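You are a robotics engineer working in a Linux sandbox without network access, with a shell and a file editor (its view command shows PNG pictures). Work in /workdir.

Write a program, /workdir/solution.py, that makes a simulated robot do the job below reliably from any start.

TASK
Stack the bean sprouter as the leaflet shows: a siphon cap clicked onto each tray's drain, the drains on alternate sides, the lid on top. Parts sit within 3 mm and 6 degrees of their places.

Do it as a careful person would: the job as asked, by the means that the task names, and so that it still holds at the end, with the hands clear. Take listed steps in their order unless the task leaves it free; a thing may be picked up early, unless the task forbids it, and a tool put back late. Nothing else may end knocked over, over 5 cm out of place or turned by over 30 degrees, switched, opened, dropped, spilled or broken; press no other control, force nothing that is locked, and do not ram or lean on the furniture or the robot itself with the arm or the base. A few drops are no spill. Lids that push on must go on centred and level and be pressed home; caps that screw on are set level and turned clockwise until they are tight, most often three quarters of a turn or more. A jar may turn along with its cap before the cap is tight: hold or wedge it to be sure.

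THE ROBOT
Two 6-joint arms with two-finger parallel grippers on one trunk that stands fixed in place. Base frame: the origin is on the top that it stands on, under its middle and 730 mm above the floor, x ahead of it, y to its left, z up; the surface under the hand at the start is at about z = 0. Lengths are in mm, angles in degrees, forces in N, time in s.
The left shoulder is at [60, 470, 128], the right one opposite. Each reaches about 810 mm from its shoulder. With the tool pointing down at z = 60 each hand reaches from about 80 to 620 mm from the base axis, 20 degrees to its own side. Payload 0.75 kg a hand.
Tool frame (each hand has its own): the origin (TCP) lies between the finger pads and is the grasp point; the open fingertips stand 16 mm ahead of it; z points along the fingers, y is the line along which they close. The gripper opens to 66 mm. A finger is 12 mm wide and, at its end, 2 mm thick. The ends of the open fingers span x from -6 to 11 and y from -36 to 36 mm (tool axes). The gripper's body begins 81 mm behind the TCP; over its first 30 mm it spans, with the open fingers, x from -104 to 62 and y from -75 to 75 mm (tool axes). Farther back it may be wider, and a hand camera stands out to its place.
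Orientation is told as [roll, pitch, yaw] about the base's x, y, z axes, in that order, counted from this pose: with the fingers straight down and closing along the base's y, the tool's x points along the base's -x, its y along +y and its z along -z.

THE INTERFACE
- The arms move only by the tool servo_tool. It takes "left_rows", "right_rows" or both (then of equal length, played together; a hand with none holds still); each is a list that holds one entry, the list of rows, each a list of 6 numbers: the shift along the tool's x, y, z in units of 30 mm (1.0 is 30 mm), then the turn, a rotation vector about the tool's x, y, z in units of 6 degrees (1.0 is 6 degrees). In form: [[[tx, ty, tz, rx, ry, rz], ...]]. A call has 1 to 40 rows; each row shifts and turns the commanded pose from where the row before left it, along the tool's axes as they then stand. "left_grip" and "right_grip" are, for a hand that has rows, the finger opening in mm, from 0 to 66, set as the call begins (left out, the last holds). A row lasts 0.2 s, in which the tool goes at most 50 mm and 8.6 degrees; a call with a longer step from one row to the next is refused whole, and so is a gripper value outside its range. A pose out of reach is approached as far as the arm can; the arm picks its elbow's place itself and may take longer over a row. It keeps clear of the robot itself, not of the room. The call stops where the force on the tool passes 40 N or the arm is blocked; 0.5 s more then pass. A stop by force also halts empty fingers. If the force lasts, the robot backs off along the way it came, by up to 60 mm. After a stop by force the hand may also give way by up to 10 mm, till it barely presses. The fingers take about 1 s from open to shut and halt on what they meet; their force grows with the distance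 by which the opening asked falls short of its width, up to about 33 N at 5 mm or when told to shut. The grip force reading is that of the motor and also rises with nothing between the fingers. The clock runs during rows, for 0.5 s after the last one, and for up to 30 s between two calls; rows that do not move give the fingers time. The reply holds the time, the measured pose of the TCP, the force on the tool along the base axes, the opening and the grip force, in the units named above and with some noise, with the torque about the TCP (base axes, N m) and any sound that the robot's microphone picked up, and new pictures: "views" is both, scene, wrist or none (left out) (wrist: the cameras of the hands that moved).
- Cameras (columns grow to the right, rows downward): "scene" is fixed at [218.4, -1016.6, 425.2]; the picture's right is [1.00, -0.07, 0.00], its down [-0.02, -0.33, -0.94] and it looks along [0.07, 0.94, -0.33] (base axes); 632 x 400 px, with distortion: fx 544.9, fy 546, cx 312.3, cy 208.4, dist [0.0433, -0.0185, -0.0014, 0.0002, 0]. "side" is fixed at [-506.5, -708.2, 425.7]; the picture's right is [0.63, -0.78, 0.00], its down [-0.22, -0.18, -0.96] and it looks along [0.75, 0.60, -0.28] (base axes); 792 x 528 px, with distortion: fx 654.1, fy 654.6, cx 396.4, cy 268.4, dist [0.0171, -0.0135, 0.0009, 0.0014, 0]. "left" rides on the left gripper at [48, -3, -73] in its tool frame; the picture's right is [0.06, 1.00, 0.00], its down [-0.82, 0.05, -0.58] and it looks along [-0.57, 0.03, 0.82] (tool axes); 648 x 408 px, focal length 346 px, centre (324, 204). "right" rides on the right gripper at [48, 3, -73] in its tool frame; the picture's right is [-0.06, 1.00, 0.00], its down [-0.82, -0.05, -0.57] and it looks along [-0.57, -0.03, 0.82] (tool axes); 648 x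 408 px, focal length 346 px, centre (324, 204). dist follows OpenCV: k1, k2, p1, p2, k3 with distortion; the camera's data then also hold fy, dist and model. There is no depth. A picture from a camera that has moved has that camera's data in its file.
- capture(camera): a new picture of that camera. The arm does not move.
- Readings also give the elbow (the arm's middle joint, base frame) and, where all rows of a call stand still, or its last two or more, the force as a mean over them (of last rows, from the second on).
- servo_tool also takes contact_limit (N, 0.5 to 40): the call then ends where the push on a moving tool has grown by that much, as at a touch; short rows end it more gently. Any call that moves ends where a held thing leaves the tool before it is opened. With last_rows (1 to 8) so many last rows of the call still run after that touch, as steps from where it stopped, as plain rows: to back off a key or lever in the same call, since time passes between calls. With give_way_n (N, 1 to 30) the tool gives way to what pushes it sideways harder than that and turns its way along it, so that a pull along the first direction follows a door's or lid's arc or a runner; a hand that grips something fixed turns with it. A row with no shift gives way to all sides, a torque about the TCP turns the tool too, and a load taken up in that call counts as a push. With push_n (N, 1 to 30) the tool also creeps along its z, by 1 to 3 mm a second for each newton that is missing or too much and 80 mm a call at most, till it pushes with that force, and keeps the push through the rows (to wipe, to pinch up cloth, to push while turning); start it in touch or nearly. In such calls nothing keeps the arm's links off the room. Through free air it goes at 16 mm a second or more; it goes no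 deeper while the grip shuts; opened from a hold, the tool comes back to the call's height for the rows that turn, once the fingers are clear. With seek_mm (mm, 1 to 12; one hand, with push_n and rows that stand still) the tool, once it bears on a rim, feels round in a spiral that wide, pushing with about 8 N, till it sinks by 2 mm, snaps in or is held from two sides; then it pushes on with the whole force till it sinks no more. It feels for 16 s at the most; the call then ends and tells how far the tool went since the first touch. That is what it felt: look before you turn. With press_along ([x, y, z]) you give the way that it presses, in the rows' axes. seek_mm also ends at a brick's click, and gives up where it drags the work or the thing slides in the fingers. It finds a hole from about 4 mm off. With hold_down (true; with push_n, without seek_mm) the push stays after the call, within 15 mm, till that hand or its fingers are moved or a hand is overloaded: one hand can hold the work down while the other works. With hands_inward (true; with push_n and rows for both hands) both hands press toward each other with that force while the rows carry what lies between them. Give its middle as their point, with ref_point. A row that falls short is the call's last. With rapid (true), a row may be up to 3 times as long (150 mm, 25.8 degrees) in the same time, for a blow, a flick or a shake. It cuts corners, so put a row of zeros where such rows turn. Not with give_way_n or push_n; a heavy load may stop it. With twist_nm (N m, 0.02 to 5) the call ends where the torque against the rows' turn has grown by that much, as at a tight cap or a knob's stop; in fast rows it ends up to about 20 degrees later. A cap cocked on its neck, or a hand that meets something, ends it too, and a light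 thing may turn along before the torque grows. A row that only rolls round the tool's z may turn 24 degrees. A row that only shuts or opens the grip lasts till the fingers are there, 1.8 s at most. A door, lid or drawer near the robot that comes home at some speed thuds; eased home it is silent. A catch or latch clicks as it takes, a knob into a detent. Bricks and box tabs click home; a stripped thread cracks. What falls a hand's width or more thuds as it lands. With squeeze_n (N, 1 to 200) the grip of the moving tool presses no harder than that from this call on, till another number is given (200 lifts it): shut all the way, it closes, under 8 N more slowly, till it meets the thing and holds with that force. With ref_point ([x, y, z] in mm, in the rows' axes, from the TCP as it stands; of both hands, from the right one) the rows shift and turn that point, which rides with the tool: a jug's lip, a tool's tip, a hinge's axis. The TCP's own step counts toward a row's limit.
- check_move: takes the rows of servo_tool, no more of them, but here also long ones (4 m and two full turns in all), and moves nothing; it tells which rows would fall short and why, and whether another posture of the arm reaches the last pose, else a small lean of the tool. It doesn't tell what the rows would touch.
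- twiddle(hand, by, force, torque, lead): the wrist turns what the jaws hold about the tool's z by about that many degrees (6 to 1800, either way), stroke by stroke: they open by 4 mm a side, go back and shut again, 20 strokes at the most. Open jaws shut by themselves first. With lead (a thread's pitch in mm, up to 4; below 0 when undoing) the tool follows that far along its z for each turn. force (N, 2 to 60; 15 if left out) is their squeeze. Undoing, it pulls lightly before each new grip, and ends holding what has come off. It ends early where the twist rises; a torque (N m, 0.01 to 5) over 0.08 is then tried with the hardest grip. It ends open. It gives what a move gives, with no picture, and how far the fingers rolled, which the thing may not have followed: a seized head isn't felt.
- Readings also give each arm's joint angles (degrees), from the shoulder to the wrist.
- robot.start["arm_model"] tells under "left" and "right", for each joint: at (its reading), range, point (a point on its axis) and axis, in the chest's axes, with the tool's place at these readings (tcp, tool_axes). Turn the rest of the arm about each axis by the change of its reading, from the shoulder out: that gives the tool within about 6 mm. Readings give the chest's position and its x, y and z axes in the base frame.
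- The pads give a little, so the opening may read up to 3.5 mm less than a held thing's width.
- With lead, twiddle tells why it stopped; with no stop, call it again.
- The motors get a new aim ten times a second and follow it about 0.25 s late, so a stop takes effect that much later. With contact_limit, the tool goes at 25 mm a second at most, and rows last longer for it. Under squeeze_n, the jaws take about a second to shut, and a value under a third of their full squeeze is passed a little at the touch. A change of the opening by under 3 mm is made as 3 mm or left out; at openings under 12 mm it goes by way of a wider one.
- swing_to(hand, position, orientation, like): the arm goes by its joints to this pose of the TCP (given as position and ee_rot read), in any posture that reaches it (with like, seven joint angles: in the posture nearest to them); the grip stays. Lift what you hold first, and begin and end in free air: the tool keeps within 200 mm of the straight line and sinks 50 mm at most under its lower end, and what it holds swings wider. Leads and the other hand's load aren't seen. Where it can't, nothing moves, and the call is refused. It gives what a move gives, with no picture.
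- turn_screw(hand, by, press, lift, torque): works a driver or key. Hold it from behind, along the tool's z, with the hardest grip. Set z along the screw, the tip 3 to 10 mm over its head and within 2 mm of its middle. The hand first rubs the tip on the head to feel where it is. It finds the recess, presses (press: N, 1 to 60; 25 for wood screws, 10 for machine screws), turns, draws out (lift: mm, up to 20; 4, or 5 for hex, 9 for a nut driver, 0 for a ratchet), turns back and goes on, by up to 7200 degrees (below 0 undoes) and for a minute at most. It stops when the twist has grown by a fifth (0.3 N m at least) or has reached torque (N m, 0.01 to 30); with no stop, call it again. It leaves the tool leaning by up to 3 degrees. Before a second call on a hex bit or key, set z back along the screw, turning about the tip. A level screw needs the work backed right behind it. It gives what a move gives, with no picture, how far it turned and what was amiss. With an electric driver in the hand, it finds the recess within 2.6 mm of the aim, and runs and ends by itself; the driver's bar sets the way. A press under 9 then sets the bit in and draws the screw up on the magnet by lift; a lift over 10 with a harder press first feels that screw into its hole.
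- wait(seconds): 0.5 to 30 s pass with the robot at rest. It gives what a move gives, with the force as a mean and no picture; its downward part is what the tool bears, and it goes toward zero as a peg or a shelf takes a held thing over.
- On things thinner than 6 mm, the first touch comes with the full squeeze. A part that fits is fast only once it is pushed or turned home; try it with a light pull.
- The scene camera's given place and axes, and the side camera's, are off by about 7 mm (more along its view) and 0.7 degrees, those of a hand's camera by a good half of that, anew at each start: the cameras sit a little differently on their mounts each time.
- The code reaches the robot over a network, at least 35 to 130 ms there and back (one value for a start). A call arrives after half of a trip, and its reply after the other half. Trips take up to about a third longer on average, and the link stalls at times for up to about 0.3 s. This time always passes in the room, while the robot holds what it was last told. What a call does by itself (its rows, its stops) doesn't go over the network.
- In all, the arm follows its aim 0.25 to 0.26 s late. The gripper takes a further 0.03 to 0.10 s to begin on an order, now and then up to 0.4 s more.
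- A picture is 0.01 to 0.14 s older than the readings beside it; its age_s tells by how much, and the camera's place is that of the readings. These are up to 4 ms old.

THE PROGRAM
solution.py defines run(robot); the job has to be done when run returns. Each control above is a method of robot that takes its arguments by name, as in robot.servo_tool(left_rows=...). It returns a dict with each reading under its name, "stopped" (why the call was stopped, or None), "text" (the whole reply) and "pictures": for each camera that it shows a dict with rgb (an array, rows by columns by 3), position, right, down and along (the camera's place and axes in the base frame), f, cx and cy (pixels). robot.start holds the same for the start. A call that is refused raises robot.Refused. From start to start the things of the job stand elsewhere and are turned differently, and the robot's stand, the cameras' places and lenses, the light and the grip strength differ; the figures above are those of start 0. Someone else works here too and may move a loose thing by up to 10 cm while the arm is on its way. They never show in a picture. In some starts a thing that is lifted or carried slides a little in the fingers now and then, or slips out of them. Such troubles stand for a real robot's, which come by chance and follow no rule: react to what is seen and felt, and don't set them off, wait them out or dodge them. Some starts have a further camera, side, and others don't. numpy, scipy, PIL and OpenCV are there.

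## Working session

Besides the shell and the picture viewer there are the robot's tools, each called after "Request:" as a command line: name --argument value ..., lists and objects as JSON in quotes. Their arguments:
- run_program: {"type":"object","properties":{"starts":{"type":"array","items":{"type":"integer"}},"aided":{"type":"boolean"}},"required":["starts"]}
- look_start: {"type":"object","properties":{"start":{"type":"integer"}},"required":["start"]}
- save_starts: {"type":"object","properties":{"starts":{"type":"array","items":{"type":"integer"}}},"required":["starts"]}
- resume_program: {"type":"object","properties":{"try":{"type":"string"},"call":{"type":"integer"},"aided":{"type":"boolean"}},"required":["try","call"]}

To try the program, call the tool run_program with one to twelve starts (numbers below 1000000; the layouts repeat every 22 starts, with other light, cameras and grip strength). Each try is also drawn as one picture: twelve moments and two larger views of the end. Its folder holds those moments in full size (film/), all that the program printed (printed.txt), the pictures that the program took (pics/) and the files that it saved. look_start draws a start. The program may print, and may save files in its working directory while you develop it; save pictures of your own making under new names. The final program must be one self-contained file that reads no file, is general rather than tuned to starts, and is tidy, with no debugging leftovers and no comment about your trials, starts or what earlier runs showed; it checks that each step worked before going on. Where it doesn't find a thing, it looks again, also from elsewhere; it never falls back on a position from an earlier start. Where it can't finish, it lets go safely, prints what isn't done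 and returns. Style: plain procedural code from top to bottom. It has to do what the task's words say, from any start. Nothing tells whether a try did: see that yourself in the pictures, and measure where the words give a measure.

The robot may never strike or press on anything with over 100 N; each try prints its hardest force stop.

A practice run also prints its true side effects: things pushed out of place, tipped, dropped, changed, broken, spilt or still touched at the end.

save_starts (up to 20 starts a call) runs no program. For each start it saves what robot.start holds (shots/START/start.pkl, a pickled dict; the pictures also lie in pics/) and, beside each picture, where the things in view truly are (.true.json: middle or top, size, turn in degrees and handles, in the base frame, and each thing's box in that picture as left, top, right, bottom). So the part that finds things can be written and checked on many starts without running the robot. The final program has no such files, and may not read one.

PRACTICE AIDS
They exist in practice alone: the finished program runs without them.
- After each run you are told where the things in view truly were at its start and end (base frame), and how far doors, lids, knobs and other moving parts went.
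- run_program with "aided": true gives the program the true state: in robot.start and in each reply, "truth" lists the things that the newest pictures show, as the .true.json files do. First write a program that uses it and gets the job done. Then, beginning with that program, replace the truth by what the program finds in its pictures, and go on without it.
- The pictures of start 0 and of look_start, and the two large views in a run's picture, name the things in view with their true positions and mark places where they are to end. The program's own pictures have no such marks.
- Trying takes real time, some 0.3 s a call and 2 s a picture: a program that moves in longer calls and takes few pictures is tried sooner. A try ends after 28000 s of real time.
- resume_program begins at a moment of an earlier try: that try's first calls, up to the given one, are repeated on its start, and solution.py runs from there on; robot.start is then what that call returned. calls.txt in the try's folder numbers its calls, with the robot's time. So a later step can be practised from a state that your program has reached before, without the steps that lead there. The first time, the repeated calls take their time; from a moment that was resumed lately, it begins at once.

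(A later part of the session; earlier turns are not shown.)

```bash
cd /workdir; cat src/p1_arm.py src/p2_plan.py
```

```text
"""Stacks the bean sprouter: three trays with their siphon caps on the dish, the lid on top.

Lengths are in mm and angles in degrees. Poses are 4 x 4 matrices in the base frame.
"""
import cv2
import numpy as np
from scipy.spatial.transform import Rotation

robot = None
HANDS = ('left', 'right')
OTHER = {'left': 'right', 'right': 'left'}
SIDE = {'left': -1, 'right': 1}
UP = np.array([0., 0., 1.])


class GiveUp(Exception):
    """The job cannot go on."""


class Retry(Exception):
    """A step did not work and has to be begun anew."""


# ---------------------------------------------------------------- geometry

def turn(axis, angle):
    """Pose that turns about the x (0), y (1) or z (2) axis."""
    c, s = np.cos(np.radians(angle)), np.sin(np.radians(angle))
    i, j = (axis + 1) % 3, (axis + 2) % 3
    pose = np.eye(4)
    pose[i, i], pose[i, j], pose[j, i], pose[j, j] = c, -s, s, c
    return pose


def shift(x, y, z):
    pose = np.eye(4)
    pose[:3, 3] = x, y, z
    return pose


def inverse(pose):
    back = np.eye(4)
    back[:3, :3] = pose[:3, :3].T
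    back[:3, 3] = -pose[:3, :3].T @ pose[:3, 3]
    return back


def carry(pose, points):
    return np.asarray(points, float) @ pose[:3, :3].T + pose[:3, 3]


def from_steps(steps):
    """Pose from a shift and a rotation vector."""
    pose = shift(*steps[:3])
    pose[:3, :3] = cv2.Rodrigues(np.radians(np.array(steps[3:], float)))[0]
    return pose


def to_steps(pose):
    return np.r_[pose[:3, 3], np.degrees(Rotation.from_matrix(pose[:3, :3]).as_rotvec())]


def from_axes(x, y, z, place):
    pose = shift(*place)
    u, _, v = np.linalg.svd(np.column_stack([x, y, z]))
    pose[:3, :3] = u @ v
    return pose


def unit(vector):
    return vector / (np.linalg.norm(vector, axis=-1, keepdims=True) + 1e-9)


def wrap(angle):
    return (angle + 180) % 360 - 180


def heading(vector):
    return np.degrees(np.arctan2(vector[1], vector[0]))


def lean(pose):
    return np.degrees(np.arccos(np.clip(pose[2, 2], -1, 1)))


def level(pose, z):
    """The same pose, upright and at height z."""
    return shift(pose[0, 3], pose[1, 3], z) @ turn(2, heading(pose[:3, 0]))


# ---------------------------------------------------------------- the arms

DOWN = turn(1, 180)
PAD = shift(3, 0, 10)
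FLANGE = shift(199.7, 0, 0) @ turn(1, -90) @ DOWN
JOINT_LOW = np.array([-150, -60, 24, -150, 14, -171])
JOINT_HIGH = np.array([150, 66, 165, 150, 122, 171])
FRICTION = np.array([.17, .55, .35, .17, .25, .15])
STIFFNESS = np.array([1., 4, 4, .3, .7, .3])
MOUNT = {hand: from_axes([-.0599 * s, .9982, 0], [-.8166, -.0489 * s, -.5752], [-.5741, -.0344 * s, .818],
                         [47.7, 2.9 * s, -73]) for hand, s in SIDE.items()}

reading, sounds = {}, []
arm = {hand: {'zero': np.zeros(6), 'sag': np.zeros(6), 'mount': MOUNT[hand], 'grip': 66, 'load': None, 'barred': []}
       for hand in HANDS}


def chain(hand, q):
    """Tool pose, and a point on and the axis of each joint."""
    waist = shift(60, -470 * SIDE[hand], 128) @ turn(2, q[0])
    elbow = waist @ turn(1, q[1]) @ shift(59.55, 0, 300) @ turn(1, q[2] - 90)
    wrist = elbow @ shift(300, 0, 0) @ turn(0, q[3]) @ turn(1, q[4])
    points = np.array([f[:3, 3] for f in (waist, waist, elbow, elbow, wrist, wrist)])
    axes = np.array([UP, waist[:3, 1], waist[:3, 1], elbow[:3, 0], wrist[:3, 1], wrist[:3, 0]])
    return wrist @ turn(0, q[5]) @ FLANGE, points, axes


def forward(hand, q):
    return chain(hand, q)[0]


def solve(hand, pose):
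    """Joint angles for a tool pose; the arm is stretched if the pose is too far."""
    d = pose[:3, 3] - 199.7 * pose[:3, 2] - [60, -470 * SIDE[hand], 128]
    upper, crank, span = np.hypot(59.55, 300), np.arctan2(59.55, 300), np.linalg.norm(d)
    at_shoulder = np.arccos(np.clip((upper ** 2 + span ** 2 - 300 ** 2) / (2 * upper * span), -1, 1))
    at_elbow = np.arccos(np.clip((upper ** 2 + 300 ** 2 - span ** 2) / (600 * upper), -1, 1))
    q = np.degrees([np.arctan2(d[1], d[0]), np.arctan2(np.hypot(d[0], d[1]), d[2]) - at_shoulder - crank,
                    np.pi - at_elbow + crank])
    m = (turn(2, q[0]) @ turn(1, q[1] + q[2] - 90))[:3, :3].T @ pose[:3, :3] @ FLANGE[:3, :3].T
    return np.r_[q, np.degrees([np.arctan2(m[1, 0], -m[2, 0]), np.arccos(np.clip(m[0, 0], -1, 1)),
                                np.arctan2(m[0, 1], m[0, 2])])]


def in_range(q):
    """Degrees left to the nearest joint limit."""
    return min((q - JOINT_LOW).min(), (JOINT_HIGH - q).min())


def gravity(hand, q):
    """Torque of the arm's weight on each joint, in N m."""
    pose, points, axes = chain(hand, q)
    shoulder, elbow, wrist = points[::2]
    places = np.array([shoulder + .68 * (elbow - shoulder), elbow + .35 * (wrist - elbow),
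                       elbow + .84 * (wrist - elbow), wrist + 47 * pose[:3, 2],
                       wrist + 118 * pose[:3, 2] - 12 * pose[:3, 0]])
    borne = np.triu(np.tile([.79, .32, .41, .11, .6], (6, 1)), -1)
    lever = borne @ places - borne.sum(1)[:, None] * points
    return 9.81e-3 * (lever[:, 0] * axes[:, 1] - lever[:, 1] * axes[:, 0])


def bend(hand, q):
    """True joint angles less those that the motors read."""
    return arm[hand]['zero'] + arm[hand]['sag'] * gravity(hand, q)


def to_motors(hand, q):
    return q - bend(hand, q - bend(hand, q))


def motors(hand):
    pose = shift(*reading[hand + '_position'])
    pose[:3, :3] = Rotation.from_euler('xyz', reading[hand + '_ee_rot'], degrees=True).as_matrix()
    return solve(hand, pose @ DOWN)


def joints(hand):
    q = motors(hand)
    return q + bend(hand, q)


def tool(hand):
    return forward(hand, joints(hand))


def opening(hand):
    return reading[hand + '_grip_width']


def lead(hand, q, sense):
    """How far the command has to be ahead of joints that move in the given sense."""
    load = gravity(hand, q)[1]
    ahead = FRICTION * sense + arm[hand]['bias']
    ahead[1] += .08 * abs(load) * sense[1] + .8 - .18 * load
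    return ahead


def begin_arms():
    reading.update(robot.start)
    for hand in HANDS:
        arm[hand].update(bias=np.zeros(6), sense=np.zeros(6))
        q = motors(hand)
        arm[hand]['command'] = forward(hand, q + lead(hand, q, np.zeros(6)))


def send(hand, poses, grip=None):
    """Commands a run of tool poses. Returns why the arm was stopped, or None."""
    state, rows, options = arm[hand], [], {}
    for pose in poses:
        step = to_steps(inverse(state['command']) @ pose)
        count = int(max(np.linalg.norm(step[:3]) / 45, np.linalg.norm(step[3:]) / 8)) + 1
        for left in range(count, 0, -1):
            step = to_steps(inverse(state['command']) @ pose) / left
            rows.append([float(v) for v in step / [30, 30, 30, 6, 6, 6]])
            state['command'] = state['command'] @ from_steps(step)
    if grip is not None:
        state['grip'] = options[hand + '_grip'] = float(grip)
    for first in range(0, len(rows), 40):
        options[hand + '_rows'] = [rows[first:first + 40]]
        reading.update(robot.servo_tool(**options))
        sounds.append(str(reading.pop('heard', '')))
        if reading['stopped']:
            state.update(command=forward(hand, motors(hand)), bias=np.zeros(6))
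            return reading['stopped']
        if 'out of reach' in reading['text']:
            state['bias'] = np.zeros(6)
            state['command'] = forward(hand, motors(hand) + lead(hand, motors(hand), state['sense']))
            return 'a pose was out of reach'
    return None


def follow(hand, path, speed=30., grip=None):
    """Moves through true joint positions, easing in and out; speed is in mm a row."""
    state = arm[hand]
    path = np.array([motors(hand)] + [to_motors(hand, q) for q in path])
    places = np.array([forward(hand, q)[:3, 3] for q in path])
    length = np.maximum(np.linalg.norm(np.diff(places, axis=0), axis=1), 4.5 * np.abs(np.diff(path, axis=0)).max(1))
    length = np.r_[0, np.cumsum(length + 1e-6)]
    share = np.linspace(0, 1, int(1.4 * length[-1] / speed) + 2)[1:]
    poses, last = [], path[0]
    for at in length[-1] * (share - .12 * np.sin(2 * np.pi * share)):
        q = np.array([np.interp(at, length, column) for column in path.T])
        moves = np.abs(q - last) > .15
        state['sense'] = np.where(moves, np.sign(q - last), state['sense'])
        last = np.where(moves, q, last)
        poses.append(forward(hand, q + lead(hand, q, state['sense'])))
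    return send(hand, poses + poses[-1:], grip)


def line(hand, start, end, step=12.):
    """Joint positions along a straight line between two tool poses."""
    rotation = to_steps(inverse(start) @ end)[3:]
    way = end[:3, 3] - start[:3, 3]
    count = int(max(np.linalg.norm(way) / step, np.linalg.norm(rotation) / 6)) + 1
    return [solve(hand, shift(*(way * share)) @ start @ from_steps(np.r_[0, 0, 0, rotation * share]))
            for share in np.linspace(0, 1, count + 1)[1:]]


def learn_lead(hand):
    """Takes note of how far the arm trails its command. The tool has to be in free air."""
    state, q = arm[hand], motors(hand)
    state['bias'] += solve(hand, state['command']) - q - lead(hand, q, state['sense'])


def settle(hand, pose, within, rounds, height=1.):
    """Works the friction's lag off, in free air, until pads and load are at the pose; height weighs an error in z."""
    state, goal = arm[hand], to_motors(hand, solve(hand, pose))
    points = np.vstack([PAD[:3, 3], load_points(hand)])
    for _ in range(rounds):
        if np.linalg.norm((carry(tool(hand), points) - carry(pose, points)) * [1, 1, height], axis=1).max() < within:
            break
        error = goal - motors(hand)
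        if np.abs(error).max() > 20:
            return 'it does not follow'
        active = np.abs(error) > [.08, .1, .1, .2, .2, .3]
        sense = np.where(active, np.sign(error), state['sense'])
        slack = lead(hand, goal, sense) - lead(hand, goal, state['sense'])
        command = solve(hand, state['command']) + error * [.7, 1, .9, .6, .6, .7] + slack * [.3, .85, .6, .2, .3, .2]
        state['sense'] = sense
        stopped = send(hand, [forward(hand, command)] * 2)
        if stopped:
            return stopped
    learn_lead(hand)
    return None


def set_grip(hand, width):
    return send(hand, [arm[hand]['command']] * 5, width)


# ---------------------------------------------------------------- the things and the room

TRAYS = ('green', 'yellow', 'orange')
BELOW = {'green': 'dish', 'yellow': 'green', 'orange': 'yellow', 'lid': 'orange'}
TOP = {'dish': 45., 'green': 46., 'yellow': 46., 'orange': 46., 'lid': 10.}
FOOT = 6.
FLOOR = 8.
DRAIN = np.array([45., 0., 25.])
CAP_RADIUS, CAP_LENGTH = 9., 23.

where = {}
stack = ['dish']
capped = []
lost = []


def box_points(low, high, spacing):
    """Points on the surface of a box."""
    ticks = [np.linspace(a, b, int((b - a) / spacing) + 2) for a, b in zip(low, high)]
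    grid = np.stack(np.meshgrid(*ticks), -1).reshape(-1, 3)
    return grid[((grid == low) | (grid == high)).any(1)]


def solids(name):
    """A thing's boxes in its own frame, as (low corner, high corner, rounding)."""
    if name.startswith('cap'):
        return [((0, 0, -4), (0, 0, 4), 10)]
    if name == 'lid':
        return [((-75, -55, 0), (75, 55, 10), 0), ((-25, -8, 10), (25, 8, 30), 0)]
    if name == 'rack':
        return [((-70, -20, 0), (70, 20, 10), 0), ((-48, -3, 10), (48, 3, 17), 0)]
    if name == 'leaflet':
        return [((-210, -96.5 + .73 * z, z), (210, 96.5, z + 15), 0) for z in range(0, 265, 15)]
    top = TOP[name]
    return [((-75, -55, 0), (75, 55, FLOOR), 0), ((-75, -55, 0), (-72, 55, top), 0), ((72, -55, 0), (75, 55, top), 0),
            ((-75, -55, 0), (75, -52, top), 0), ((-75, 52, 0), (75, 55, top), 0)]


HAND_BODY = [((-30, -62, -111), (25, 62, -81), 0), ((-32, -30, -200), (27, 30, -111), 0),
             ((-104, -24, -145), (-30, 24, -96), 0), ((36, -14, -100), (62, 14, -72), 0)]
BODY_POINTS = np.vstack([box_points(low, high, 24) for low, high, _ in HAND_BODY])


def hand_points(width):
    """Points on the fingers and on the gripper's body, in the tool frame."""
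    z = np.r_[np.arange(16, -40, -5.), -50, -60, -70, -81]
    back, front = np.maximum(-1.4 + .365 * (z - 16), -28), np.minimum(8.3 - .205 * (z - 16), 22)
    fingers = [np.column_stack([x, side * (width / 2 + y), z]) for side in (-1, 1) for x in (back, front)
               for y in (0 * z, 2.1 - .425 * (z - 16))]
    return np.vstack(fingers + [BODY_POINTS])


def rod(start, end, radius):
    along = unit(end - start)
    across = unit(np.cross(along, [.6, .8, .01]))
    pose = from_axes(along, across, np.cross(along, across), start)
    return pose, (0, 0, 0), (np.linalg.norm(end - start), 0, 0), radius


def as_boxes(boxes):
    """Axes, middles, half sizes and roundings of boxes that are given as (pose, low, high, rounding)."""
    poses, low, high, rounding = (np.array(column, float) for column in zip(*boxes))
    middle = np.einsum('bij,bj->bi', poses[:, :3, :3], (low + high) / 2) + poses[:, :3, 3]
    return poses[:, :3, :3], middle, (high - low) / 2, rounding


def obstacles(hand, without=(), placed=None, other_at=None):
    """All that this hand has to keep clear of, but for the table. Things and the other tool may be thought elsewhere."""
    here = np.eye(4)
    boxes = [(here, (0, 0, 0), (0, 0, 20), 48), (here, (-30, 0, 0), (0, 0, 700), 25),
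             (here, (-900, 580, 0), (900, 900, 900), 0)]
    for y in (-470, 470):
        boxes += [(shift(60, y, 0) @ turn(2, a), (-108, -62, 0), (108, 62, 88), 7) for a in (0, 60, 120)]
        boxes.append((here, (60, y, 0), (60, y, 165), 68))
    other = OTHER[hand]
    pose, points, _ = chain(other, joints(other) if other_at is None else solve(other, other_at))
    boxes += [(pose, *solid) for solid in HAND_BODY + [((-28, -70, -81), (22, 70, 16), 0)]]
    boxes += [rod(points[0], points[2], 65), rod(points[2], points[4], 45)]
    if arm[other]['load']:
        boxes += [(pose @ arm[other]['held'], *solid) for solid in solids(arm[other]['load'])]
    if 'leaflet' not in where:
        boxes += [(here, (390 + .73 * z, -330, z), (700, 330, z + 15), 0) for z in range(0, 265, 15)]
    for name, pose in {**where, **(placed or {})}.items():
        if name not in without and name not in (arm[hand]['load'], arm[other]['load']):
            boxes += [(pose, *solid) for solid in solids(name)]
    return as_boxes(boxes)


def distances(points, boxes):
    """Distance from each point to the nearest box."""
    axes, middle, half, rounding = boxes
    beyond = np.abs((points[None] - middle[:, None]) @ axes) - half[:, None]
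    outside = np.sqrt((np.maximum(beyond, 0) ** 2).sum(2))
    return (outside + np.minimum(beyond.max(2), 0) - rounding[:, None]).min(0)


def load_points(hand):
    name = arm[hand]['load']
    if name is None:
        return np.zeros((0, 3))
    points = [box_points(np.subtract(low, r), np.add(high, r), 22) for low, high, r in solids(name)]
    return carry(arm[hand]['held'], np.vstack(points))


def clearance(hand, path, boxes, shape, table=True, spare=0):
    """Least room that the arm and the points of its tool have along joint positions."""
    least, barred = 99., [q for q in arm[hand]['barred'] if np.abs(q - joints(hand)).max() > 9]
    for q in path:
        if in_range(q) < spare or any(np.abs(q - other).max() < 6 for other in barred):
            return -50
        pose, points, _ = chain(hand, q)
        outline = carry(pose, shape)
        crank = points[0] + (turn(2, q[0]) @ turn(1, q[1]))[:3, 2] * 300
        links = np.vstack([crank, np.linspace(points[2], points[4], 7)])
        room = distances(np.vstack([links, outline]), boxes)
        room[:8] -= [42] + [35] * 7
        folded = distances(outline, (np.eye(3)[None], np.array([(points[0] + points[2]) / 2]),
                                     np.array([[0, 0, 60.]]), np.array([65.])))
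        least = min(least, room.min(), folded.min(), outline[:, 2].min() if table else 99)
        if least < -20:
            break
    return least


def between(hand, start, end):
    """Joint positions from one to the other; a tray is kept level on the way."""
    path = list(np.linspace(start, end, int(np.abs(end - start).max() / 4) + 2)[1:])
    if arm[hand]['load'] in TRAYS:
        held = arm[hand]['held']
        trays = [forward(hand, q) @ held for q in path[:-1]]
        path[:-1] = [solve(hand, level(tray, tray[2, 3]) @ inverse(held)) for tray in trays]
    return path


def find_way(hand, goal):
    """Joint positions that lead up, across and down to the goal, as low as there is room for; None if there are none."""
    boxes, shape = obstacles(hand), np.vstack([hand_points(max(arm[hand]['grip'], opening(hand))), load_points(hand)])

    def room(path):
        return clearance(hand, path, boxes, shape, spare=min(0, in_range(joints(hand)) - 1))

    def rise(pose):
        """The way straight up, as far as it is within reach and gets no tighter."""
        path = [solve(hand, pose)]
        least = min(16, room(path) - 2) if room(path) > 2 else -40
        for z in np.arange(15, 330 - pose[2, 3], 15):
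            q = solve(hand, shift(0, 0, z) @ pose)
            if room([q]) < least:
                break
            path.append(q)
        return path

    def upto(path, z):
        return path[:1] + [q for q in path[1:] if forward(hand, q)[2, 3] < z]

    if room([solve(hand, goal)]) < 0:
        return None
    out, back, chance = rise(tool(hand)), rise(goal), np.random.default_rng(0)
    tries = [(z, None) for z in range(0, 360, 30)]
    tries += [(chance.uniform(100, 300), chance.normal([0, -10, 0, 0, 0, 0], [25, 18, 18, 15, 15, 30])) for _ in range(60)]
    for need in (16, 6, 0):
        for z, detour in tries:
            up, down = upto(out, z), upto(back, z)[::-1]
            via = (up[-1] + down[0]) / 2 + (0 if detour is None else detour)
            over = up[-1:] + between(hand, up[-1], via) + between(hand, via, down[0])
            if np.abs(np.diff(over, axis=0)).max() < 25 and room(over) >= need:
                return up[1:] + over[1:] + down[1:]
    return None


def view_pose(hand, target, bearing, slant, distance, aim=20):
    """Tool pose from which the camera has the target just above the fingers; slant is counted from straight down."""
    sight = turn(2, bearing) @ turn(1, -slant)
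    camera = np.asarray(target, float) + distance * sight[:3, 2]
    return shift(*camera) @ sight @ turn(1, aim) @ DOWN @ shift(*-MOUNT[hand][:3, 3])
```

```bash
cd /workdir; cat src/p3_vision.py
```

```text
# ---------------------------------------------------------------- pictures

TABLE_COLOUR = np.array([104., 127., 153.])
LUMA = np.array([.299, .587, .114], np.float32)
HUES = {'green': (75, 150, .25), 'yellow': (38, 68, .3), 'orange': (8, 31, .27), 'rack': (20, 45, .2),
        'cap': (-22, 8, .35)}


def view_of(hand, reply):
    """A hand camera's picture with the arm's posture at that moment."""
    picture = reply['pictures'][hand]
    camera = from_axes(picture['right'], picture['down'], picture['along'], picture['position'])
    return {'hand': hand, 'rgb': picture['rgb'], 'f': picture['f'], 'centre': np.array([picture['cx'], picture['cy']]),
            'q': solve(hand, camera @ inverse(MOUNT[hand])), 'width': opening(hand), 'masks': {}}


def tool_of(view):
    return forward(view['hand'], view['q'] + bend(view['hand'], view['q']))


def camera_of(view):
    return tool_of(view) @ arm[view['hand']]['mount']


def project(view, points):
    return points[..., :2] / np.maximum(points[..., 2:], 1) * view['f'] + view['centre']


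def pixels(image, places):
    """The image at these places; zero outside of it."""
    places = (np.atleast_3d(places.T).T - .5).astype(np.float32) if places.ndim == 2 else (places - .5).astype(np.float32)
    return cv2.remap(image, places[..., 0], places[..., 1], cv2.INTER_LINEAR)


def balance(views):
    """Channel gains that give the table, the commonest bluish colour, its usual tint."""
    colours = np.vstack([view['rgb'][::4, ::4].reshape(-1, 3) for view in views]).astype(np.float32)
    colours = colours[(colours.min(1) > 45) & (colours.max(1) < 245)]
    tint = np.log(colours[:, [0, 2]] / colours[:, 1:2])
    tint = tint[tint[:, 1] > tint[:, 0]]
    counts, reds, blues = np.histogram2d(*tint.T, bins=60, range=[[-.6, .3], [-.3, .6]])
    i, j = np.unravel_index(cv2.GaussianBlur(counts, (0, 0), 1.5).argmax(), counts.shape)
    red, blue = np.exp(np.median(tint[np.hypot(*(tint - [reds[i], blues[j]]).T) < .07], 0))
    return (TABLE_COLOUR / TABLE_COLOUR[1] / [red, 1, blue]).astype(np.float32)


def image_of(view):
    if 'image' not in view:
        view['image'] = view['rgb'] * arm[view['hand']]['gain']
    return view['image']


def mask_of(view, kind):
    """1 where the picture has this kind's colour, else 0. Kind 'open' is all that the fingers leave in sight."""
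    kind = 'white' if kind in ('dish', 'lid') else kind.rstrip('012')
    if kind in view['masks']:
        return view['masks'][kind]
    if kind == 'open':
        mask = np.zeros(view['rgb'].shape[:2], np.uint8)
        mask[3:-3, 3:-3] = 1
        points = carry(inverse(arm[view['hand']]['mount']), hand_points(view['width'])[:-len(BODY_POINTS)])
        for finger in np.split(points, 2):
            hull = cv2.convexHull(project(view, finger[finger[:, 2] > 8]).astype(np.int32))
            cv2.fillConvexPoly(mask, hull, 0)
            cv2.polylines(mask, [hull], True, 0, 9)
    else:
        smooth = cv2.GaussianBlur(image_of(view), (0, 0), .8)
        hue, saturation, value = cv2.split(cv2.cvtColor(smooth / 255, cv2.COLOR_RGB2HSV))
        blueness = np.log((smooth[..., 2] + 3) / (smooth[..., 0] + 3))
        if kind == 'table':
            mask = (blueness > .22) & (hue > 180) & (hue < 240) & (view['rgb'].min(2) < 225)
        elif kind == 'white':
            mask = (blueness < .2) & (saturation < .3) & (value > .3) | (view['rgb'].min(2) > 240)
        else:
            low, high, least = HUES[kind]
            mask = ((hue - low) % 360 < high - low) & (saturation > least) & (value > .1)
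    view['masks'][kind] = mask.astype(np.float32)
    return view['masks'][kind]


def peak(strength, offsets):
    """Place and height of each row's highest inner maximum."""
    k = strength[:, 1:-1].argmax(1) + 1
    before, at, after = (strength[np.arange(len(k)), k + d] for d in (-1, 0, 1))
    fraction = np.clip(.5 * (before - after) / np.minimum(before - 2 * at + after, -1e-6), -1, 1)
    return offsets[k] + fraction * (offsets[1] - offsets[0]), at * (at >= before) * (at >= after)


def fall(profile):
    return profile[:, :-4] + profile[:, 1:-3] - profile[:, 3:-1] - profile[:, 4:]


def across(image, places, normals, offsets):
    return pixels(image, places[:, None] + normals[:, None] * offsets[:, None])


def fit_edges(view, pose, points, edges, normals, prior, spread, scale):
    """Pose in the camera's frame that lays model points on edges. Gives it, the misses and its information."""
    for _ in range(4):
        seen = carry(pose, points)
        miss = ((project(view, seen) - edges) * normals).sum(1)
        slope = np.column_stack([normals, -(normals * seen[:, :2]).sum(1) / seen[:, 2]]) * view['f'] / seen[:, 2:]
        slope = slope @ pose[:3, :3]
        slope = np.column_stack([slope, np.radians(np.cross(points, slope))])
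        weight = 1 / (1 + (miss / scale) ** 2) ** 2 / scale ** 2
        information = slope.T @ (slope * weight[:, None])
        pull = slope.T @ (weight * miss) + to_steps(inverse(prior) @ pose) / spread ** 2
        pose = pose @ from_steps(-np.linalg.solve(information + np.diag(1 / spread ** 2), pull))
    return pose, miss, information


def find_mount(views):
    """The camera's place on the gripper, from the edges of the open fingers."""
    view, points, tangents = views[0], [], []
    corners = np.array([(8.32, 0, 15.93), (-1.43, 0, 15.93), (-21.83, 5.68, -40), (15.68, 17.39, -20), (8.32, 2.14, 15.93)])
    for side in (-1, 1):
        placed = (corners + [0, np.mean([v['width'] for v in views]) / 2, 0]) * [1, side, 1]
        for a, b, count in ((0, 1, 10), (1, 2, 24), (3, 4, 20)):
            points.append(placed[a] + np.linspace(.12, .88, count)[:, None] * (placed[b] - placed[a]))
            tangents.append(np.tile(side * (placed[b] - placed[a]), (count, 1)))
    points, tangents = np.vstack(points), np.vstack(tangents)
    grey = cv2.GaussianBlur(np.mean([np.sqrt(v['rgb'].mean(2)) for v in views], 0).astype(np.float32), (0, 0), .7)
    pose = prior = inverse(MOUNT[view['hand']])
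    for reach in (45, 30, 15, 8, 4, 2, 2):
        places = project(view, carry(pose, points))
        along = unit(project(view, carry(pose, points + .01 * tangents)) - places)
        normals, offsets = along[:, ::-1] * [-1, 1], np.arange(-reach - 2, reach + 2.1, .5)
        profile = across(grey, places, normals, offsets)
        offset, strength = peak(-fall(profile) * (profile[:, :-4] > 1.5), offsets[2:-2])
        edges = places + normals * offset[:, None]
        good = (strength > 1.2) & (edges > 5).all(1) & (edges < 2 * view['centre'] - 5).all(1)
        pose, _, _ = fit_edges(view, pose, points[good], edges[good], normals[good], prior,
                               np.array([5, 5, 5, .4, .4, .4]), reach / 4)
    return inverse(pose)


# ---------------------------------------------------------------- outlines of things

def ring(half_x, half_y, radius, z, count=4):
    angles = np.radians(np.linspace(0, 90, count) + 90 * np.arange(4)[:, None])
    corners = np.array([(1, 1), (-1, 1), (-1, -1), (1, -1)]) * [half_x - radius, half_y - radius]
    flat = (corners[:, None] + radius * np.stack([np.cos(angles), np.sin(angles)], -1)).reshape(-1, 2)
    return np.column_stack([flat, np.full(len(flat), z)])


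def outline(name, z):
    """Points whose hull is a thing's shape. At height z its foot may be sunk in a tray below."""
    if name.startswith('cap'):
        return np.vstack([ring(r, r, r, at, 7) for r, at in ((8.4, -11.5), (9, -10.9), (9, 10.5), (8, 11.5))])
    top = TOP[name] - .7 * (name != 'lid')
    sunk = np.clip(TOP[BELOW[name]] + where[BELOW[name]][2, 3] - z, 0, FOOT) if name in BELOW and z > 25 else 0
    return np.vstack([ring(74.6, 54.6, 4.4, top), ring(75.2, 55.2, 5, top - .6), ring(75.2, 55.2, 5, FOOT + .6),
                      ring(74.6, 54.6, 4.4, FOOT), ring(71, 51, .5, sunk, 2)])


def silhouette(view, pose, model, step):
    """Points along the model's silhouette: in its own frame, in the picture, and their outward normals."""
    seen = carry(pose, model)
    flat = project(view, seen)
    a = cv2.convexHull(flat.astype(np.float32), returnPoints=False)[:, 0]
    b = np.roll(a, -1)
    run = flat[b] - flat[a]
    length = np.r_[0, np.cumsum(np.linalg.norm(run, axis=1))]
    at = np.arange(0, length[-1], max(step, length[-1] / 600))
    k = np.searchsorted(length, at, side='right') - 1
    share = (at - length[k]) / (length[k + 1] - length[k])
    share = share * seen[a[k], 2] / (share * seen[a[k], 2] + (1 - share) * seen[b[k], 2])
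    points = model[a[k]] + share[:, None] * (model[b[k]] - model[a[k]])
    places, normals = project(view, carry(pose, points)), unit(run[k])[:, ::-1] * [1, -1]
    return points, places, normals * np.sign(((places - flat.mean(0)) * normals).sum(1))[:, None]


def edge_offsets(view, name, places, normals, reach):
    """Where the edge lies along each normal. Colour finds it; brightness, which is sharper, places it."""
    offsets = np.arange(-reach - 2, reach + 2.1, .5)
    profile = across(image_of(view), places, normals, offsets)
    light = 330 * (profile / 255) ** 2.2 @ LUMA
    offset, strength = peak(np.abs(fall(light)), offsets[2:-2])
    if name in ('dish', 'lid'):
        return offset, strength
    tint = profile - (profile @ LUMA)[..., None]
    tint = (tint * unit(tint[:, :3].mean(1) - tint[:, -3:].mean(1))[:, None]).sum(2)
    rough, contrast = peak(2 * fall(tint), offsets[2:-2])
    sharp = (strength > 30) & (np.abs(offset - rough) < 1.2)
    return np.where(sharp, offset, rough) + .25 * (name != 'yellow'), np.maximum(contrast, sharp * strength)


def fit_outline(view, name, guess, spread, reaches=(24, 12, 6), hidden=None):
    """Fits a thing's silhouette, first to its colour's mask and then to the picture's edges.

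    hidden are points in the camera's frame whose hull covers a part of the picture.
    """
    model, mask, free = outline(name, guess[2, 3]), mask_of(view, name), mask_of(view, 'open').copy()
    if hidden is not None:
        hull = cv2.convexHull(project(view, hidden).astype(np.int32))
        cv2.polylines(cv2.fillConvexPoly(free, hull, 0), [hull], True, 0, 7)
    pose = prior = inverse(camera_of(view)) @ guess
    spread, step = np.array(spread, float), 1.5 if name.startswith('cap') else 3
    if carry(pose, model)[:, 2].min() < 5:
        return None
    for reach in reaches:
        points, places, normals = silhouette(view, pose, model, 2 * step)
        offsets = np.arange(-reach - 4, reach + 5.)
        sums = np.cumsum(across(mask, places, normals, offsets), 1)
        drop = 2 * sums[:, 4:-4] - sums[:, :-8] - sums[:, 8:]
        k = (drop - np.abs(offsets[4:-4]) / reach).argmax(1)
        edges = places + normals * (offsets[4:-4][k, None] + .5)
        good = (drop[np.arange(len(k)), k] > 2.8) & (pixels(free, edges)[0] > .9)
        if good.sum() < 12:
            return None
        pose, _, _ = fit_edges(view, pose, points[good], edges[good], normals[good], prior, spread, reach / 2.5)
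    for reach in (3, 2, 2):
        points, places, normals = silhouette(view, pose, model, step)
        offset, strength = edge_offsets(view, name, places, normals, reach)
        edges = places + normals * offset[:, None]
        inside, outside = across(mask, edges, normals, np.array([-3., 3.])).T
        good = (strength > 16) & (inside > .5) & (outside < .5) & (pixels(free, edges)[0] > .9)
        if good.sum() < 20:
            return None
        pose, miss, information = fit_edges(view, pose, points[good], edges[good], normals[good], prior, spread, reach / 2)
    hits, in_sight = (np.abs(miss) < 1).sum(), (pixels(free, places)[0] > .9).sum()
    return {'view': view, 'name': name, 'seen': pose, 'pose': camera_of(view) @ pose, 'information': information,
            'match': hits / max(in_sight, 1), 'whole': hits / len(points),
            'edges': edges[good], 'normals': normals[good], 'points': points[good], 'miss': miss}


# ---------------------------------------------------------------- the table from above

CELL = 4.
GRID = np.stack(np.meshgrid(np.arange(-40, 700, CELL), np.arange(-640, 600, CELL), [0.]), -1)[:, :, 0]


def from_above(view, kind, heights):
    """Map of the table: 1 where the view shows this colour at all of the heights, -1 where it does not, else 0."""
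    back, ground = inverse(camera_of(view)), []
    signed = (2 * mask_of(view, kind) - 1) * mask_of(view, 'open')
    for z in heights:
        seen = carry(back, GRID + z * UP)
        ground.append(pixels(signed, project(view, seen)) * (seen[..., 2] > 20) * (seen[..., 2] < 560))
    return np.min(ground, 0)


def best_box(evidence, half_x, half_y, border=16):
    """Pose of the rectangle that best fills the evidence and has none of it round about."""
    reach = int((np.hypot(half_x, half_y) + border) / CELL) + 1
    x, y = CELL * np.mgrid[-reach:reach + 1, -reach:reach + 1][::-1]
    best, place = -9, None
    for yaw in range(0, 180, 6):
        c, s = np.cos(np.radians(yaw)), np.sin(np.radians(yaw))
        beyond = np.maximum(np.abs(c * x + s * y) - half_x, np.abs(c * y - s * x) - half_y)
        inner, rim, outer = beyond < 0, (beyond < 0) & (beyond > -border), (beyond > 0) & (beyond < border)
        kernel = (inner / inner.sum() + rim / rim.sum() - outer / outer.sum()) / 3
        _, score, _, (column, row) = cv2.minMaxLoc(cv2.filter2D(evidence, -1, kernel, borderType=cv2.BORDER_CONSTANT))
        if score > best:
            best, place = score, shift(*GRID[row, column]) @ turn(2, yaw)
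    return place
```

```bash
cd /workdir; cat src/p4_survey.py src/p4b_caps.py src/p5_move.py
```

```text
def map_of(views, kind, heights):
    maps = np.array([from_above(view, kind, heights) for view in views])
    return maps.sum(0) / (np.abs(maps).sum(0) + .5)


def in_picture(view, point, margin=0):
    seen = carry(inverse(camera_of(view)), point)
    place = project(view, seen)
    return 20 < seen[2] < 520 and (place > margin).all() and (place < 2 * view['centre'] - margin).all()


def good_fits(views, name, guess, spread, reaches=(24, 12, 6)):
    fits = [fit_outline(view, name, guess, spread, reaches) for view in views if in_picture(view, guess[:3, 3], -40)]
    return [fit for fit in fits if fit and fit['match'] > .5 and fit['whole'] > .3]


def merit(fit):
    return fit['whole'] * fit['match'] ** 2


def facing(pose, like):
    """A box's pose or the same turned half round, whichever is nearer to the other pose."""
    return pose if pose[:3, 0] @ like[:3, 0] > 0 else pose @ turn(2, 180)


# ---------------------------------------------------------------- calibration

SAG_USUAL = np.array([0, 0, -.3, .5, .5, 0])
SAG_SPREAD = np.array([.01, .3, .5, .7, .7, .01])


def calibrate(fits):
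    """Finds the joints' zero errors and sag, and the places of the things on the table, that suit all fits."""
    names = sorted({fit['name'] for fit in fits})
    spread = np.r_[np.tile(np.r_[np.full(6, 2.), SAG_SPREAD], 2), np.full(3 * len(names), 1e3)]
    for tolerance in (300, 100, 30, 12, 12, 12, 12):
        normal = np.diag(1 / spread ** 2)
        pull = np.concatenate([np.r_[arm[hand]['zero'], arm[hand]['sag'] - SAG_USUAL] for hand in HANDS])
        pull = np.r_[pull, np.zeros(3 * len(names))] / spread ** 2
        for fit in fits:
            hand, q = fit['view']['hand'], fit['view']['q']
            pose, points, axes = chain(hand, q + bend(hand, q))
            seen = pose @ arm[hand]['mount'] @ fit['seen']
            turned = seen[:3, :3]
            miss = to_steps(inverse(facing(where[fit['name']], seen)) @ seen)
            by_joint = np.hstack([np.radians(np.cross(axes, seen[:3, 3] - points)) @ turned, axes @ turned]).T
            slope = np.zeros((6, len(spread)))
            first, thing = 12 * HANDS.index(hand), 24 + 3 * names.index(fit['name'])
            slope[:, first:first + 12] = np.hstack([by_joint, by_joint * gravity(hand, q)])
            slope[:3, thing:thing + 2], slope[5, thing + 2] = -turned[:2].T, -1
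            noise = np.linalg.inv(fit['information'] + np.eye(6) / 400) + .1 ** 2 * by_joint @ by_joint.T
            weight = np.linalg.inv(noise)
            fit['misfit'] = miss @ weight @ miss
            weight /= 1 + fit['misfit'] / tolerance
            normal += slope.T @ weight @ slope
            pull += slope.T @ weight @ miss
        step = -np.linalg.solve(normal, pull)
        for hand, change in zip(HANDS, step[:24].reshape(2, 2, 6)):
            arm[hand].update(zero=arm[hand]['zero'] + change[0], sag=arm[hand]['sag'] + change[1])
        for name, (x, y, yaw) in zip(names, step[24:].reshape(-1, 3)):
            where[name] = shift(x, y, 0) @ where[name] @ turn(2, yaw)


def blank_out(evidence, pose, half_x, half_y):
    inside = (np.abs(carry(inverse(pose), GRID)[..., :2]) < [half_x, half_y]).all(2)
    return np.where(inside, -1, evidence).astype(np.float32)


def table_area(views):
    """Map with 1 on the table and 0 beside it."""
    bare = cv2.morphologyEx((map_of(views, 'table', (0,)) > .3).astype(np.uint8), cv2.MORPH_OPEN, np.ones((7, 7)))
    return cv2.fillConvexPoly(np.zeros(bare.shape, np.float32), cv2.convexHull(cv2.findNonZero(bare)), 1)


def find_box(views, name, area, spread, z=0.):
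    """Of the rectangles of a thing's colour at this height, the one that its outline suits best: score, pose and fits."""
    evidence = np.where(area > 0, map_of(views, name, (z + FLOOR, z + TOP[name] - 1)), -.5).astype(np.float32)
    best = .5, None, []
    for _ in range(3):
        guess = shift(0, 0, z) @ best_box(evidence, 75, 55)
        evidence = blank_out(evidence, guess, 75, 55)
        fits = good_fits(views, name, guess, spread, (45, 24, 12, 6) if spread[0] > 10 else (24, 12, 6))
        fits = [fit for fit in fits if abs(fit['pose'][2, 3] - z) < 4 * spread[2] and lean(fit['pose']) < 4 * spread[3]]
        score = sum(map(merit, fits))
        if score > best[0]:
            best = score, guess, fits
    return best


def sprout_side(views, name, pose):
    """How much more ragged the tray's floor is at its -x end, where the sprouts lie, than at its drain's end."""
    x, y = np.mgrid[22:58:4., -28:29:4.].reshape(2, -1)
    patch, votes = np.column_stack([x, y, np.full(len(x), 14.)]), []
    for view in views:
        camera = camera_of(view)
        eye, ends = carry(inverse(pose), camera[:3, 3]), []
        grey = np.log(image_of(view).mean(2) + 8)
        ragged = np.abs(cv2.GaussianBlur(grey, (0, 0), .9) - cv2.GaussianBlur(grey, (0, 0), 2.5))
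        for points in (patch * [-1, 1, 1], patch):
            at_rim = points + (eye - points) * (TOP[name] - 14) / (eye[2] - 14)
            places = project(view, carry(inverse(camera) @ pose, points))
            seen = (np.abs(at_rim[:, :2]) < [68, 48]).all(1) & (pixels(mask_of(view, 'open'), places)[0] > .9)
            if seen.mean() > .3 and eye[2] > 60 and np.linalg.norm(eye) < 480:
                ends.append(np.median(pixels(ragged, places)[0][seen]) + .003)
        if len(ends) == 2:
            votes.append(np.log(ends[0] / ends[1]))
    return float(np.sum(votes))


def note_rack(views, area):
    evidence = np.where(area > 0, map_of(views, 'rack', (9,)), -.5)
    for name in TOP:
        evidence = blank_out(evidence, where[name], 80, 60) if name in where else evidence
    where['rack'] = best_box(evidence, 70, 20)


def make_sense_of(views):
    """Calibrates both arms on the pictures and notes where the big things are."""
    for hand in HANDS:
        own = [view for view in views if view['hand'] == hand]
        arm[hand]['gain'] = balance(own)
        arm[hand]['mount'] = find_mount(own)
    fits = []
    for names, spread in ((TRAYS, (20, 20, 15, 5, 5, 8)), (('dish', 'lid'), (8, 8, 4, 1.5, 1.5, 5))):
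        area = table_area(views)
        for name in names:
            _, where[name], found = find_box(views, name, area, spread)
            fits += found
            if not found:
                del where[name]
        calibrate(fits)
    for _ in range(2):
        calibrate([fit for name in TOP if name in where for fit in good_fits(views, name, where[name], (8, 8, 6, 2, 2, 4))])
    for name in TRAYS:
        if name in where and sprout_side(views, name, where[name]) < 0:
            where[name] = where[name] @ turn(2, 180)
    pose = best_box(-map_of(views, 'table', (0,)), 210, 96.5)
    where['leaflet'] = facing(pose, turn(2, heading(pose[:3, 3]) - 90))
    note_rack(views, area)


def bare_share(view, pose, half_x, half_y, z):
    """The share of a rectangle in whose place the view shows bare table."""
    x, y = np.mgrid[-1:1:15j, -1:1:11j].reshape(2, -1)
    seen = carry(inverse(camera_of(view)) @ pose, np.column_stack([x * half_x, y * half_y, z + 0 * x]))
    bare = pixels(mask_of(view, 'table') * mask_of(view, 'open'), project(view, seen))[0]
    return np.mean(bare * (seen[:, 2] > 20) * (seen[:, 2] < 450))


# ---------------------------------------------------------------- finding the caps

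CAP_SPREAD = np.array([5., 5, 5, 15, 15, 15])


def cap_frame(place, axis):
    """A cap's pose from its middle and the way to its closed end; where it lies, y is level."""
    level_axis = unit(np.cross(UP, axis) + [0, 1e-3, 0])
    return from_axes(np.cross(level_axis, axis), level_axis, axis, place)


def red_patches(view, kind='cap'):
    """Each red patch's ray in the camera's frame and its area, both for a depth of 1."""
    mask = (mask_of(view, kind) * mask_of(view, 'open')).astype(np.uint8)
    _, _, stats, middles = cv2.connectedComponentsWithStats(mask)
    return [(np.r_[(middle + .5 - view['centre']) / view['f'], 1], area / view['f'] ** 2)
            for middle, area in zip(middles[1:], stats[1:, 4]) if area > 30]


def cap_fits(views, guess, reach=14, kind='cap'):
    """Fits of a cap's outline to the red patch that lies nearest to the guess in each view."""
    fits = []
    for view in views:
        camera = camera_of(view)
        seen = carry(inverse(camera), guess[:3, 3])
        ways = [ray * seen[2] - seen for ray, area in red_patches(view, kind) if 100 < area * seen[2] ** 2 < 1100]
        way = min(ways, key=np.linalg.norm, default=None)
        if way is not None and np.linalg.norm(way) < reach:
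            fits.append(fit_outline(view, kind, shift(*camera[:3, :3] @ way) @ guess, CAP_SPREAD, (6, 4)))
    return [fit for fit in fits if fit and fit['match'] > .5 and fit['whole'] > .35]


def blend(fits, guess, spread):
    """The pose that suits the guess and all fits, the cameras' places being a little unsure."""
    normal, pull = np.diag(1 / np.square(spread)), np.zeros(6)
    for fit in fits:
        noise = np.linalg.inv(fit['information'] / 4 + np.diag(.1 / CAP_SPREAD ** 2)) + np.diag([1, 1, 1, .2, .2, .2])
        normal, pull = normal + np.linalg.inv(noise), pull + np.linalg.solve(noise, to_steps(inverse(guess) @ fit['pose']))
    pose = guess @ from_steps(np.linalg.solve(normal, pull))
    return cap_frame(pose[:3, 3], pose[:3, 2])


def bore_vote(fit):
    """Above 0 if the end in sight bears out that the bore is at -z, below 0 if it is the other way round."""
    view, seen = fit['view'], fit['seen']
    facing_us = -seen[:3, 2] @ unit(seen[:3, 3])
    end, red = np.sign(facing_us) * CAP_LENGTH / 2, image_of(view)[..., 0]
    rim, middle = (pixels(red, project(view, carry(seen, np.vstack([ring(r, r, r, end) for r in radii]))))
                   for radii in ((7,), (1, 2, 3)))
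    dark = np.log((np.percentile(rim, 30) + 5) / (np.percentile(middle, 20) + 5))
    return float(np.clip(.4 - 5 * dark, -2, 1) * np.sign(facing_us) * max(abs(facing_us) - .3, 0) ** 2 * 800 / seen[2, 3])


def fit_cap(views, place):
    """A cap's pose near this place and how sure it is which end is which; None if no cap is there."""
    views = sorted((v for v in views if in_picture(v, place)), key=lambda v: np.linalg.norm(camera_of(v)[:3, 3] - place))[:6]
    best, found = .35, None
    for axis in [turn(2, yaw)[:3, 0] for yaw in range(0, 180, 30)] + [UP]:
        pose = cap_frame(place, axis)
        for _ in range(2):
            fits = cap_fits(views, pose)
            pose = blend(fits, pose, 3 * CAP_SPREAD)
        score = sum(fit['whole'] * np.exp(-np.sum((fit['pose'][:3, 2] - pose[:3, 2]) ** 2) / .05) for fit in fits)
        if score > best:
            best, found = score, (pose, sum(bore_vote(fit) for fit in fits))
    if found and found[1] < 0:
        return cap_frame(found[0][:3, 3], -found[0][:3, 2]), -found[1]
    return found


def resting_place(eye, way):
    """Where a cap that is seen in this direction would lie: in a tray or on the table."""
    for name in sorted((name for name in TOP if name in where), key=lambda name: -where[name][2, 3]):
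        place = eye + way * (where[name][2, 3] + FLOOR + CAP_RADIUS - eye[2]) / way[2]
        if (np.abs(carry(inverse(where[name]), place)[:2]) < [75, 55]).all():
            return place
    return eye + way * (CAP_RADIUS - eye[2]) / way[2]


def red_places(views):
    """Places where the views show something red of a cap's size, the most often seen first."""
    places, leaflet = [], as_boxes([(where['leaflet'], *solid) for solid in solids('leaflet')])
    for view in views:
        camera = camera_of(view)
        for ray, area in red_patches(view):
            eye, way = camera[:3, 3], camera[:3, :3] @ ray
            place = resting_place(eye, way)
            depth = (place - eye) @ camera[:3, 2]
            if (0 < depth < 500 and 60 < area * depth ** 2 < 1100 and place[0] < 640 and place[1] > -595
                    and distances(np.linspace(eye, place, 30), leaflet).min() > 0):
                places.append(place)
    places, found = np.reshape(places, (-1, 3)), []
    while len(places):
        near = np.linalg.norm(places[:, None] - places, axis=2) < 13
        group = near[near.sum(1).argmax()]
        found.append(np.median(places[group], 0))
        places = places[~group]
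    return found


# ---------------------------------------------------------------- moving and looking

def park(hand):
    return shift(270, -470 * SIDE[hand], 250) @ DOWN


def check(hand, stopped):
    if stopped:
        if 'left the tool' not in stopped:
            arm[hand]['barred'].append(joints(hand))
        raise Retry('the %s arm was stopped: %s' % (hand, stopped))


def go(hand, pose, speed=30.):
    path = find_way(hand, pose)
    if path is None:
        raise Retry('the %s hand has no free way' % hand)
    check(hand, follow(hand, path, speed))
    learn_lead(hand)


def slide(hand, pose, grip=None):
    """Moves the tool slowly on a straight line."""
    check(hand, follow(hand, line(hand, tool(hand), pose, 6.), 8., grip))


def raised(pose, height):
    return shift(0, 0, height) @ pose


def shoulder_turn(hand, q, depth):
    """The turn of the shoulder that lowers the tool by so much."""
    pose, points, axes = chain(hand, q)
    return np.degrees(-depth / np.cross(axes[1], pose[:3, 3] - points[1])[2]) * np.eye(6)[1]


def over(hand, pose, height):
    """The pose from which the shoulder alone brings the tool down to the given one."""
    q = solve(hand, pose)
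    return forward(hand, q - shoulder_turn(hand, q, height))


def lower(hand, z, pushes=3):
    """Lowers the tool to this height by the shoulder alone: while the other joints rest, it keeps its line."""
    state, q = arm[hand], motors(hand)
    command = solve(hand, state['command'])
    state['sense'][1] = 1
    command[1] = q[1] + lead(hand, q, state['sense'])[1] - .3
    for _ in range(pushes):
        depth = tool(hand)[2, 3] - z
        if depth < .7:
            break
        step = shoulder_turn(hand, q, depth)
        stopped = send(hand, [forward(hand, command + step * share) for share in (.25, .5, .75, 1, 1)])
        if stopped:
            return stopped
        command = command + step
    return None


def bear_down(hand, force):
    """Adds to the joints' commands what it takes for the fingertips to push straight down harder by this force."""
    pose, points, axes = chain(hand, motors(hand))
    torque = -force * np.cross(axes, carry(pose @ PAD, [0, 0, 6]) - points)[:, 2] / 1000
    command = solve(hand, arm[hand]['command'])
    return send(hand, [forward(hand, command + share * torque / STIFFNESS) for share in (.33, .67, 1)])


def look(hand):
    """Takes a picture. A big thing in whose place it shows bare table is noted as lost."""
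    view = view_of(hand, robot.capture(camera=hand))
    for name in where:
        size = (60, 11, 8) if name == 'rack' else (65, 45, .7 * TOP[name]) if name in TOP else None
        known = name in lost + stack[:-1] + [arm[holder]['load'] for holder in HANDS]
        if size and not known and bare_share(view, where[name], *size) > .1:
            lost.append(name)
    return view


def viewpoints(hand, target, slants, distance, boxes, aim=20):
    """Poses with room round them from which the hand's camera sees the target, each with its bearing and slant."""
    shape = np.vstack([hand_points(66), load_points(hand)])
    for slant in slants:
        for bearing in range(0, 360, 15):
            pose = view_pose(hand, target, bearing, slant, distance, aim)
            q = solve(hand, pose)
            if in_range(q) > 4 and clearance(hand, [q], boxes, shape) > 22:
                yield pose, bearing, slant


def travel(hand, pose):
    """The longest way that a joint has to turn to get there."""
    return np.abs(solve(hand, pose) - joints(hand)).max()


def pinch(place, bearing, tilt):
    """Tool pose with the pads at the place. The fingers close across the bearing and point along it by the tilt."""
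    return shift(*place) @ turn(2, bearing) @ turn(1, -tilt) @ DOWN @ inverse(PAD)


def room_for(hand, pose, width, boxes, height=35):
    """The room that the hand has on its way straight down to a pose; a joint's degree to spare counts as 2 mm."""
    shape = hand_points(width)
    heights = carry(pose, shape)[:, 2]
    path = [solve(hand, raised(pose, z)) for z in (0, height / 3, height)]
    spare = 2 * min(in_range(q) for q in path)
    if heights.min() < 1 or spare < 0:
        return -1
    return min(clearance(hand, path, boxes, shape, table=False), heights[-len(BODY_POINTS):].min(), spare)


# ---------------------------------------------------------------- choosing grasps

def seat(name, lower_pose):
    return lower_pose @ shift(0, 0, TOP[BELOW[name]] - FOOT)


def plan_carry(hand, name, seats, placed=None):
    """Score, grasp and seat of the best way to take a tray by a wall, or the lid by its knob, to one of the seats."""
    best = (-99, None, None)
    boxes = obstacles(hand, [name], placed, park(OTHER[hand]))
    walls = [((0, -53.5, 32), 0), ((0, 53.5, 32), 0), ((-73.5, 0, 32), 90), ((73.5, 0, 32), 90)]
    for place, along in [((0, 0, 20), 0)] if name == 'lid' else walls:
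        for bearing in (along, along + 180):
            for tilt in (0, -10, 10, -20, 20, -30, 30):
                grasp = pinch(place, bearing, tilt)
                start = where[name] @ grasp
                room = min(room_for(hand, start, 34, boxes, 60), room_for(hand, raised(start, 45), 66, boxes, 0))
                for pose in seats if room > 4 else ():
                    least = min(room, room_for(hand, pose @ grasp, 26, boxes))
                    way = np.abs(solve(hand, start) - solve(hand, pose @ grasp)).max()
                    score = min(least, 26) - abs(tilt) / 4 - way / 40 - along / 9
                    if least > 4 and score > best[0]:
                        best = score, grasp, pose
    return best


def posture(pose):
    """1 for a cap that stands on its mouth, -1 for one on its closed end, 0 for one that lies."""
    return int(pose[2, 2] / .85)


def cap_grasps(name, tilts, boxes, hand='right'):
    """Room, opening, tool pose and the cap's pose, with its y along the jaws, for each grasp; the roomiest first."""
    pose, grasps = where[name], []
    if posture(pose):
        sides = [(bearing, 18) for bearing in range(0, 360, 30)]
    else:
        sides = [(heading(pose[:3, 2]) + turned, size) for turned, size in ((0, 18), (180, 18), (90, 23), (270, 23))]
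    for bearing, size in sides:
        cap = shift(*pose[:3, 3]) @ turn(2, bearing) @ turn(1, 90 - 90 * posture(pose)) if posture(pose) else pose
        for tilt in tilts:
            tips = 6 * np.cos(np.radians(tilt)) + 5 * abs(np.sin(np.radians(tilt)))
            place = pose[:3, 3] + (5.5 * UP if posture(pose) else 2 * (size == 18) * pose[:3, 2] + (tips - 6) * UP)
            for higher in (0, 3):
                grasp = pinch(place + higher * UP, bearing, tilt)
                room, width = max((min(room_for(hand, grasp, size + 2 * gap, boxes), gap), size + 2 * gap)
                                  for gap in (13, 7, 4))
                if room > 0:
                    grasps.append((room - 2 * higher - (size - 18) / 2 - abs(tilt) / 30, width, grasp, cap))
                if room > 5:
                    break
    return sorted(grasps, key=lambda grasp: -grasp[0])


def free_spots(near, boxes):
    """Places on the table with room round them, the nearest first."""
    spots = np.array([(x, y, 9.) for x in range(130, 480, 30) for y in range(-530, -40, 30)])
    spots = spots[distances(spots, boxes) > 32]
    return spots[np.argsort(np.linalg.norm(spots - near, axis=1))]


def plan_standing(name, boxes):
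    """Opening, grasp, cap pose and goal of a move that stands a lying cap on its mouth; None if there is none."""
    if posture(where[name]):
        return None
    for room, width, grasp, cap in cap_grasps(name, (45, 50, -45), boxes):
        held = inverse(grasp) @ cap
        if room < 5 or carry(shift(0, 0, CAP_LENGTH / 2) @ inverse(held), hand_points(width))[:, 2].min() < 3:
            continue
        for x, y, _ in free_spots(cap[:3, 3], boxes):
            if max(room_for('right', pinch((x, y, 17), bearing, 0), 44, boxes) for bearing in (0, 90, 270)) > 15:
                goals = [shift(x, y, CAP_LENGTH / 2) @ turn(2, spin) for spin in range(0, 360, 30)]
                rooms = [min(room_for('right', goal @ inverse(held), 36, boxes), 18) for goal in goals]
                if max(rooms) > 9:
                    ways = [np.abs(solve('right', goal @ inverse(held)) - solve('right', grasp)).max() for goal in goals]
                    return width, grasp, cap, goals[np.argmax(rooms - np.divide(ways, 50))]
    return None


def plan_laying(hand, name, boxes, for_right):
    """The same for a move that lays a cap so that the right hand, with its own obstacles, can stand it up."""
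    tilts = (45, -45) if posture(where[name]) else (0, 15, -15, 30, -30)
    for _, width, grasp, cap in cap_grasps(name, tilts, boxes, hand)[:8]:
        held = inverse(grasp) @ cap
        for spot in free_spots(cap[:3, 3], boxes):
            for yaw in range(0, 360, 30):
                if min(room_for('right', pinch(spot + 2 * UP, yaw + off, 45), 44, for_right) for off in (-12, 12)) > 13:
                    for spin in (0, 180):
                        goal = cap_frame(spot, -turn(2, yaw)[:3, 0]) @ turn(2, spin)
                        if room_for(hand, goal @ inverse(held), 36, boxes) > 10:
                            return width, grasp, cap, goal
    return None


def best_spin(drain, held, boxes):
    """The room that there is to bring a held cap down on the top of a drain, and the turn of its mouth for that."""
    goals = [drain @ turn(2, spin) for spin in range(0, 360, 15)]
    rooms = [room_for('right', goal @ shift(0, 0, -5) @ inverse(held), 28, boxes, 72) for goal in goals]
    return max(rooms), goals[np.argmax(rooms)]


def plan_fitting(name, tray, boxes):
    """Opening, grasp and cap pose for taking a standing cap to a tray's drain; None if there are none."""
    best, plan = 3, None
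    for tilt in (0, 10, -10, 20, -20, 30) if posture(where[name]) == 1 else ():
        for room, width, grasp, cap in cap_grasps(name, [tilt], boxes)[:1]:
            score = min(best_spin(where[tray] @ shift(*DRAIN), inverse(grasp) @ cap, boxes)[0], 2 * room, 24) - abs(tilt) / 5
            if score > best:
                best, plan = score, (width, grasp, cap)
    return plan
```

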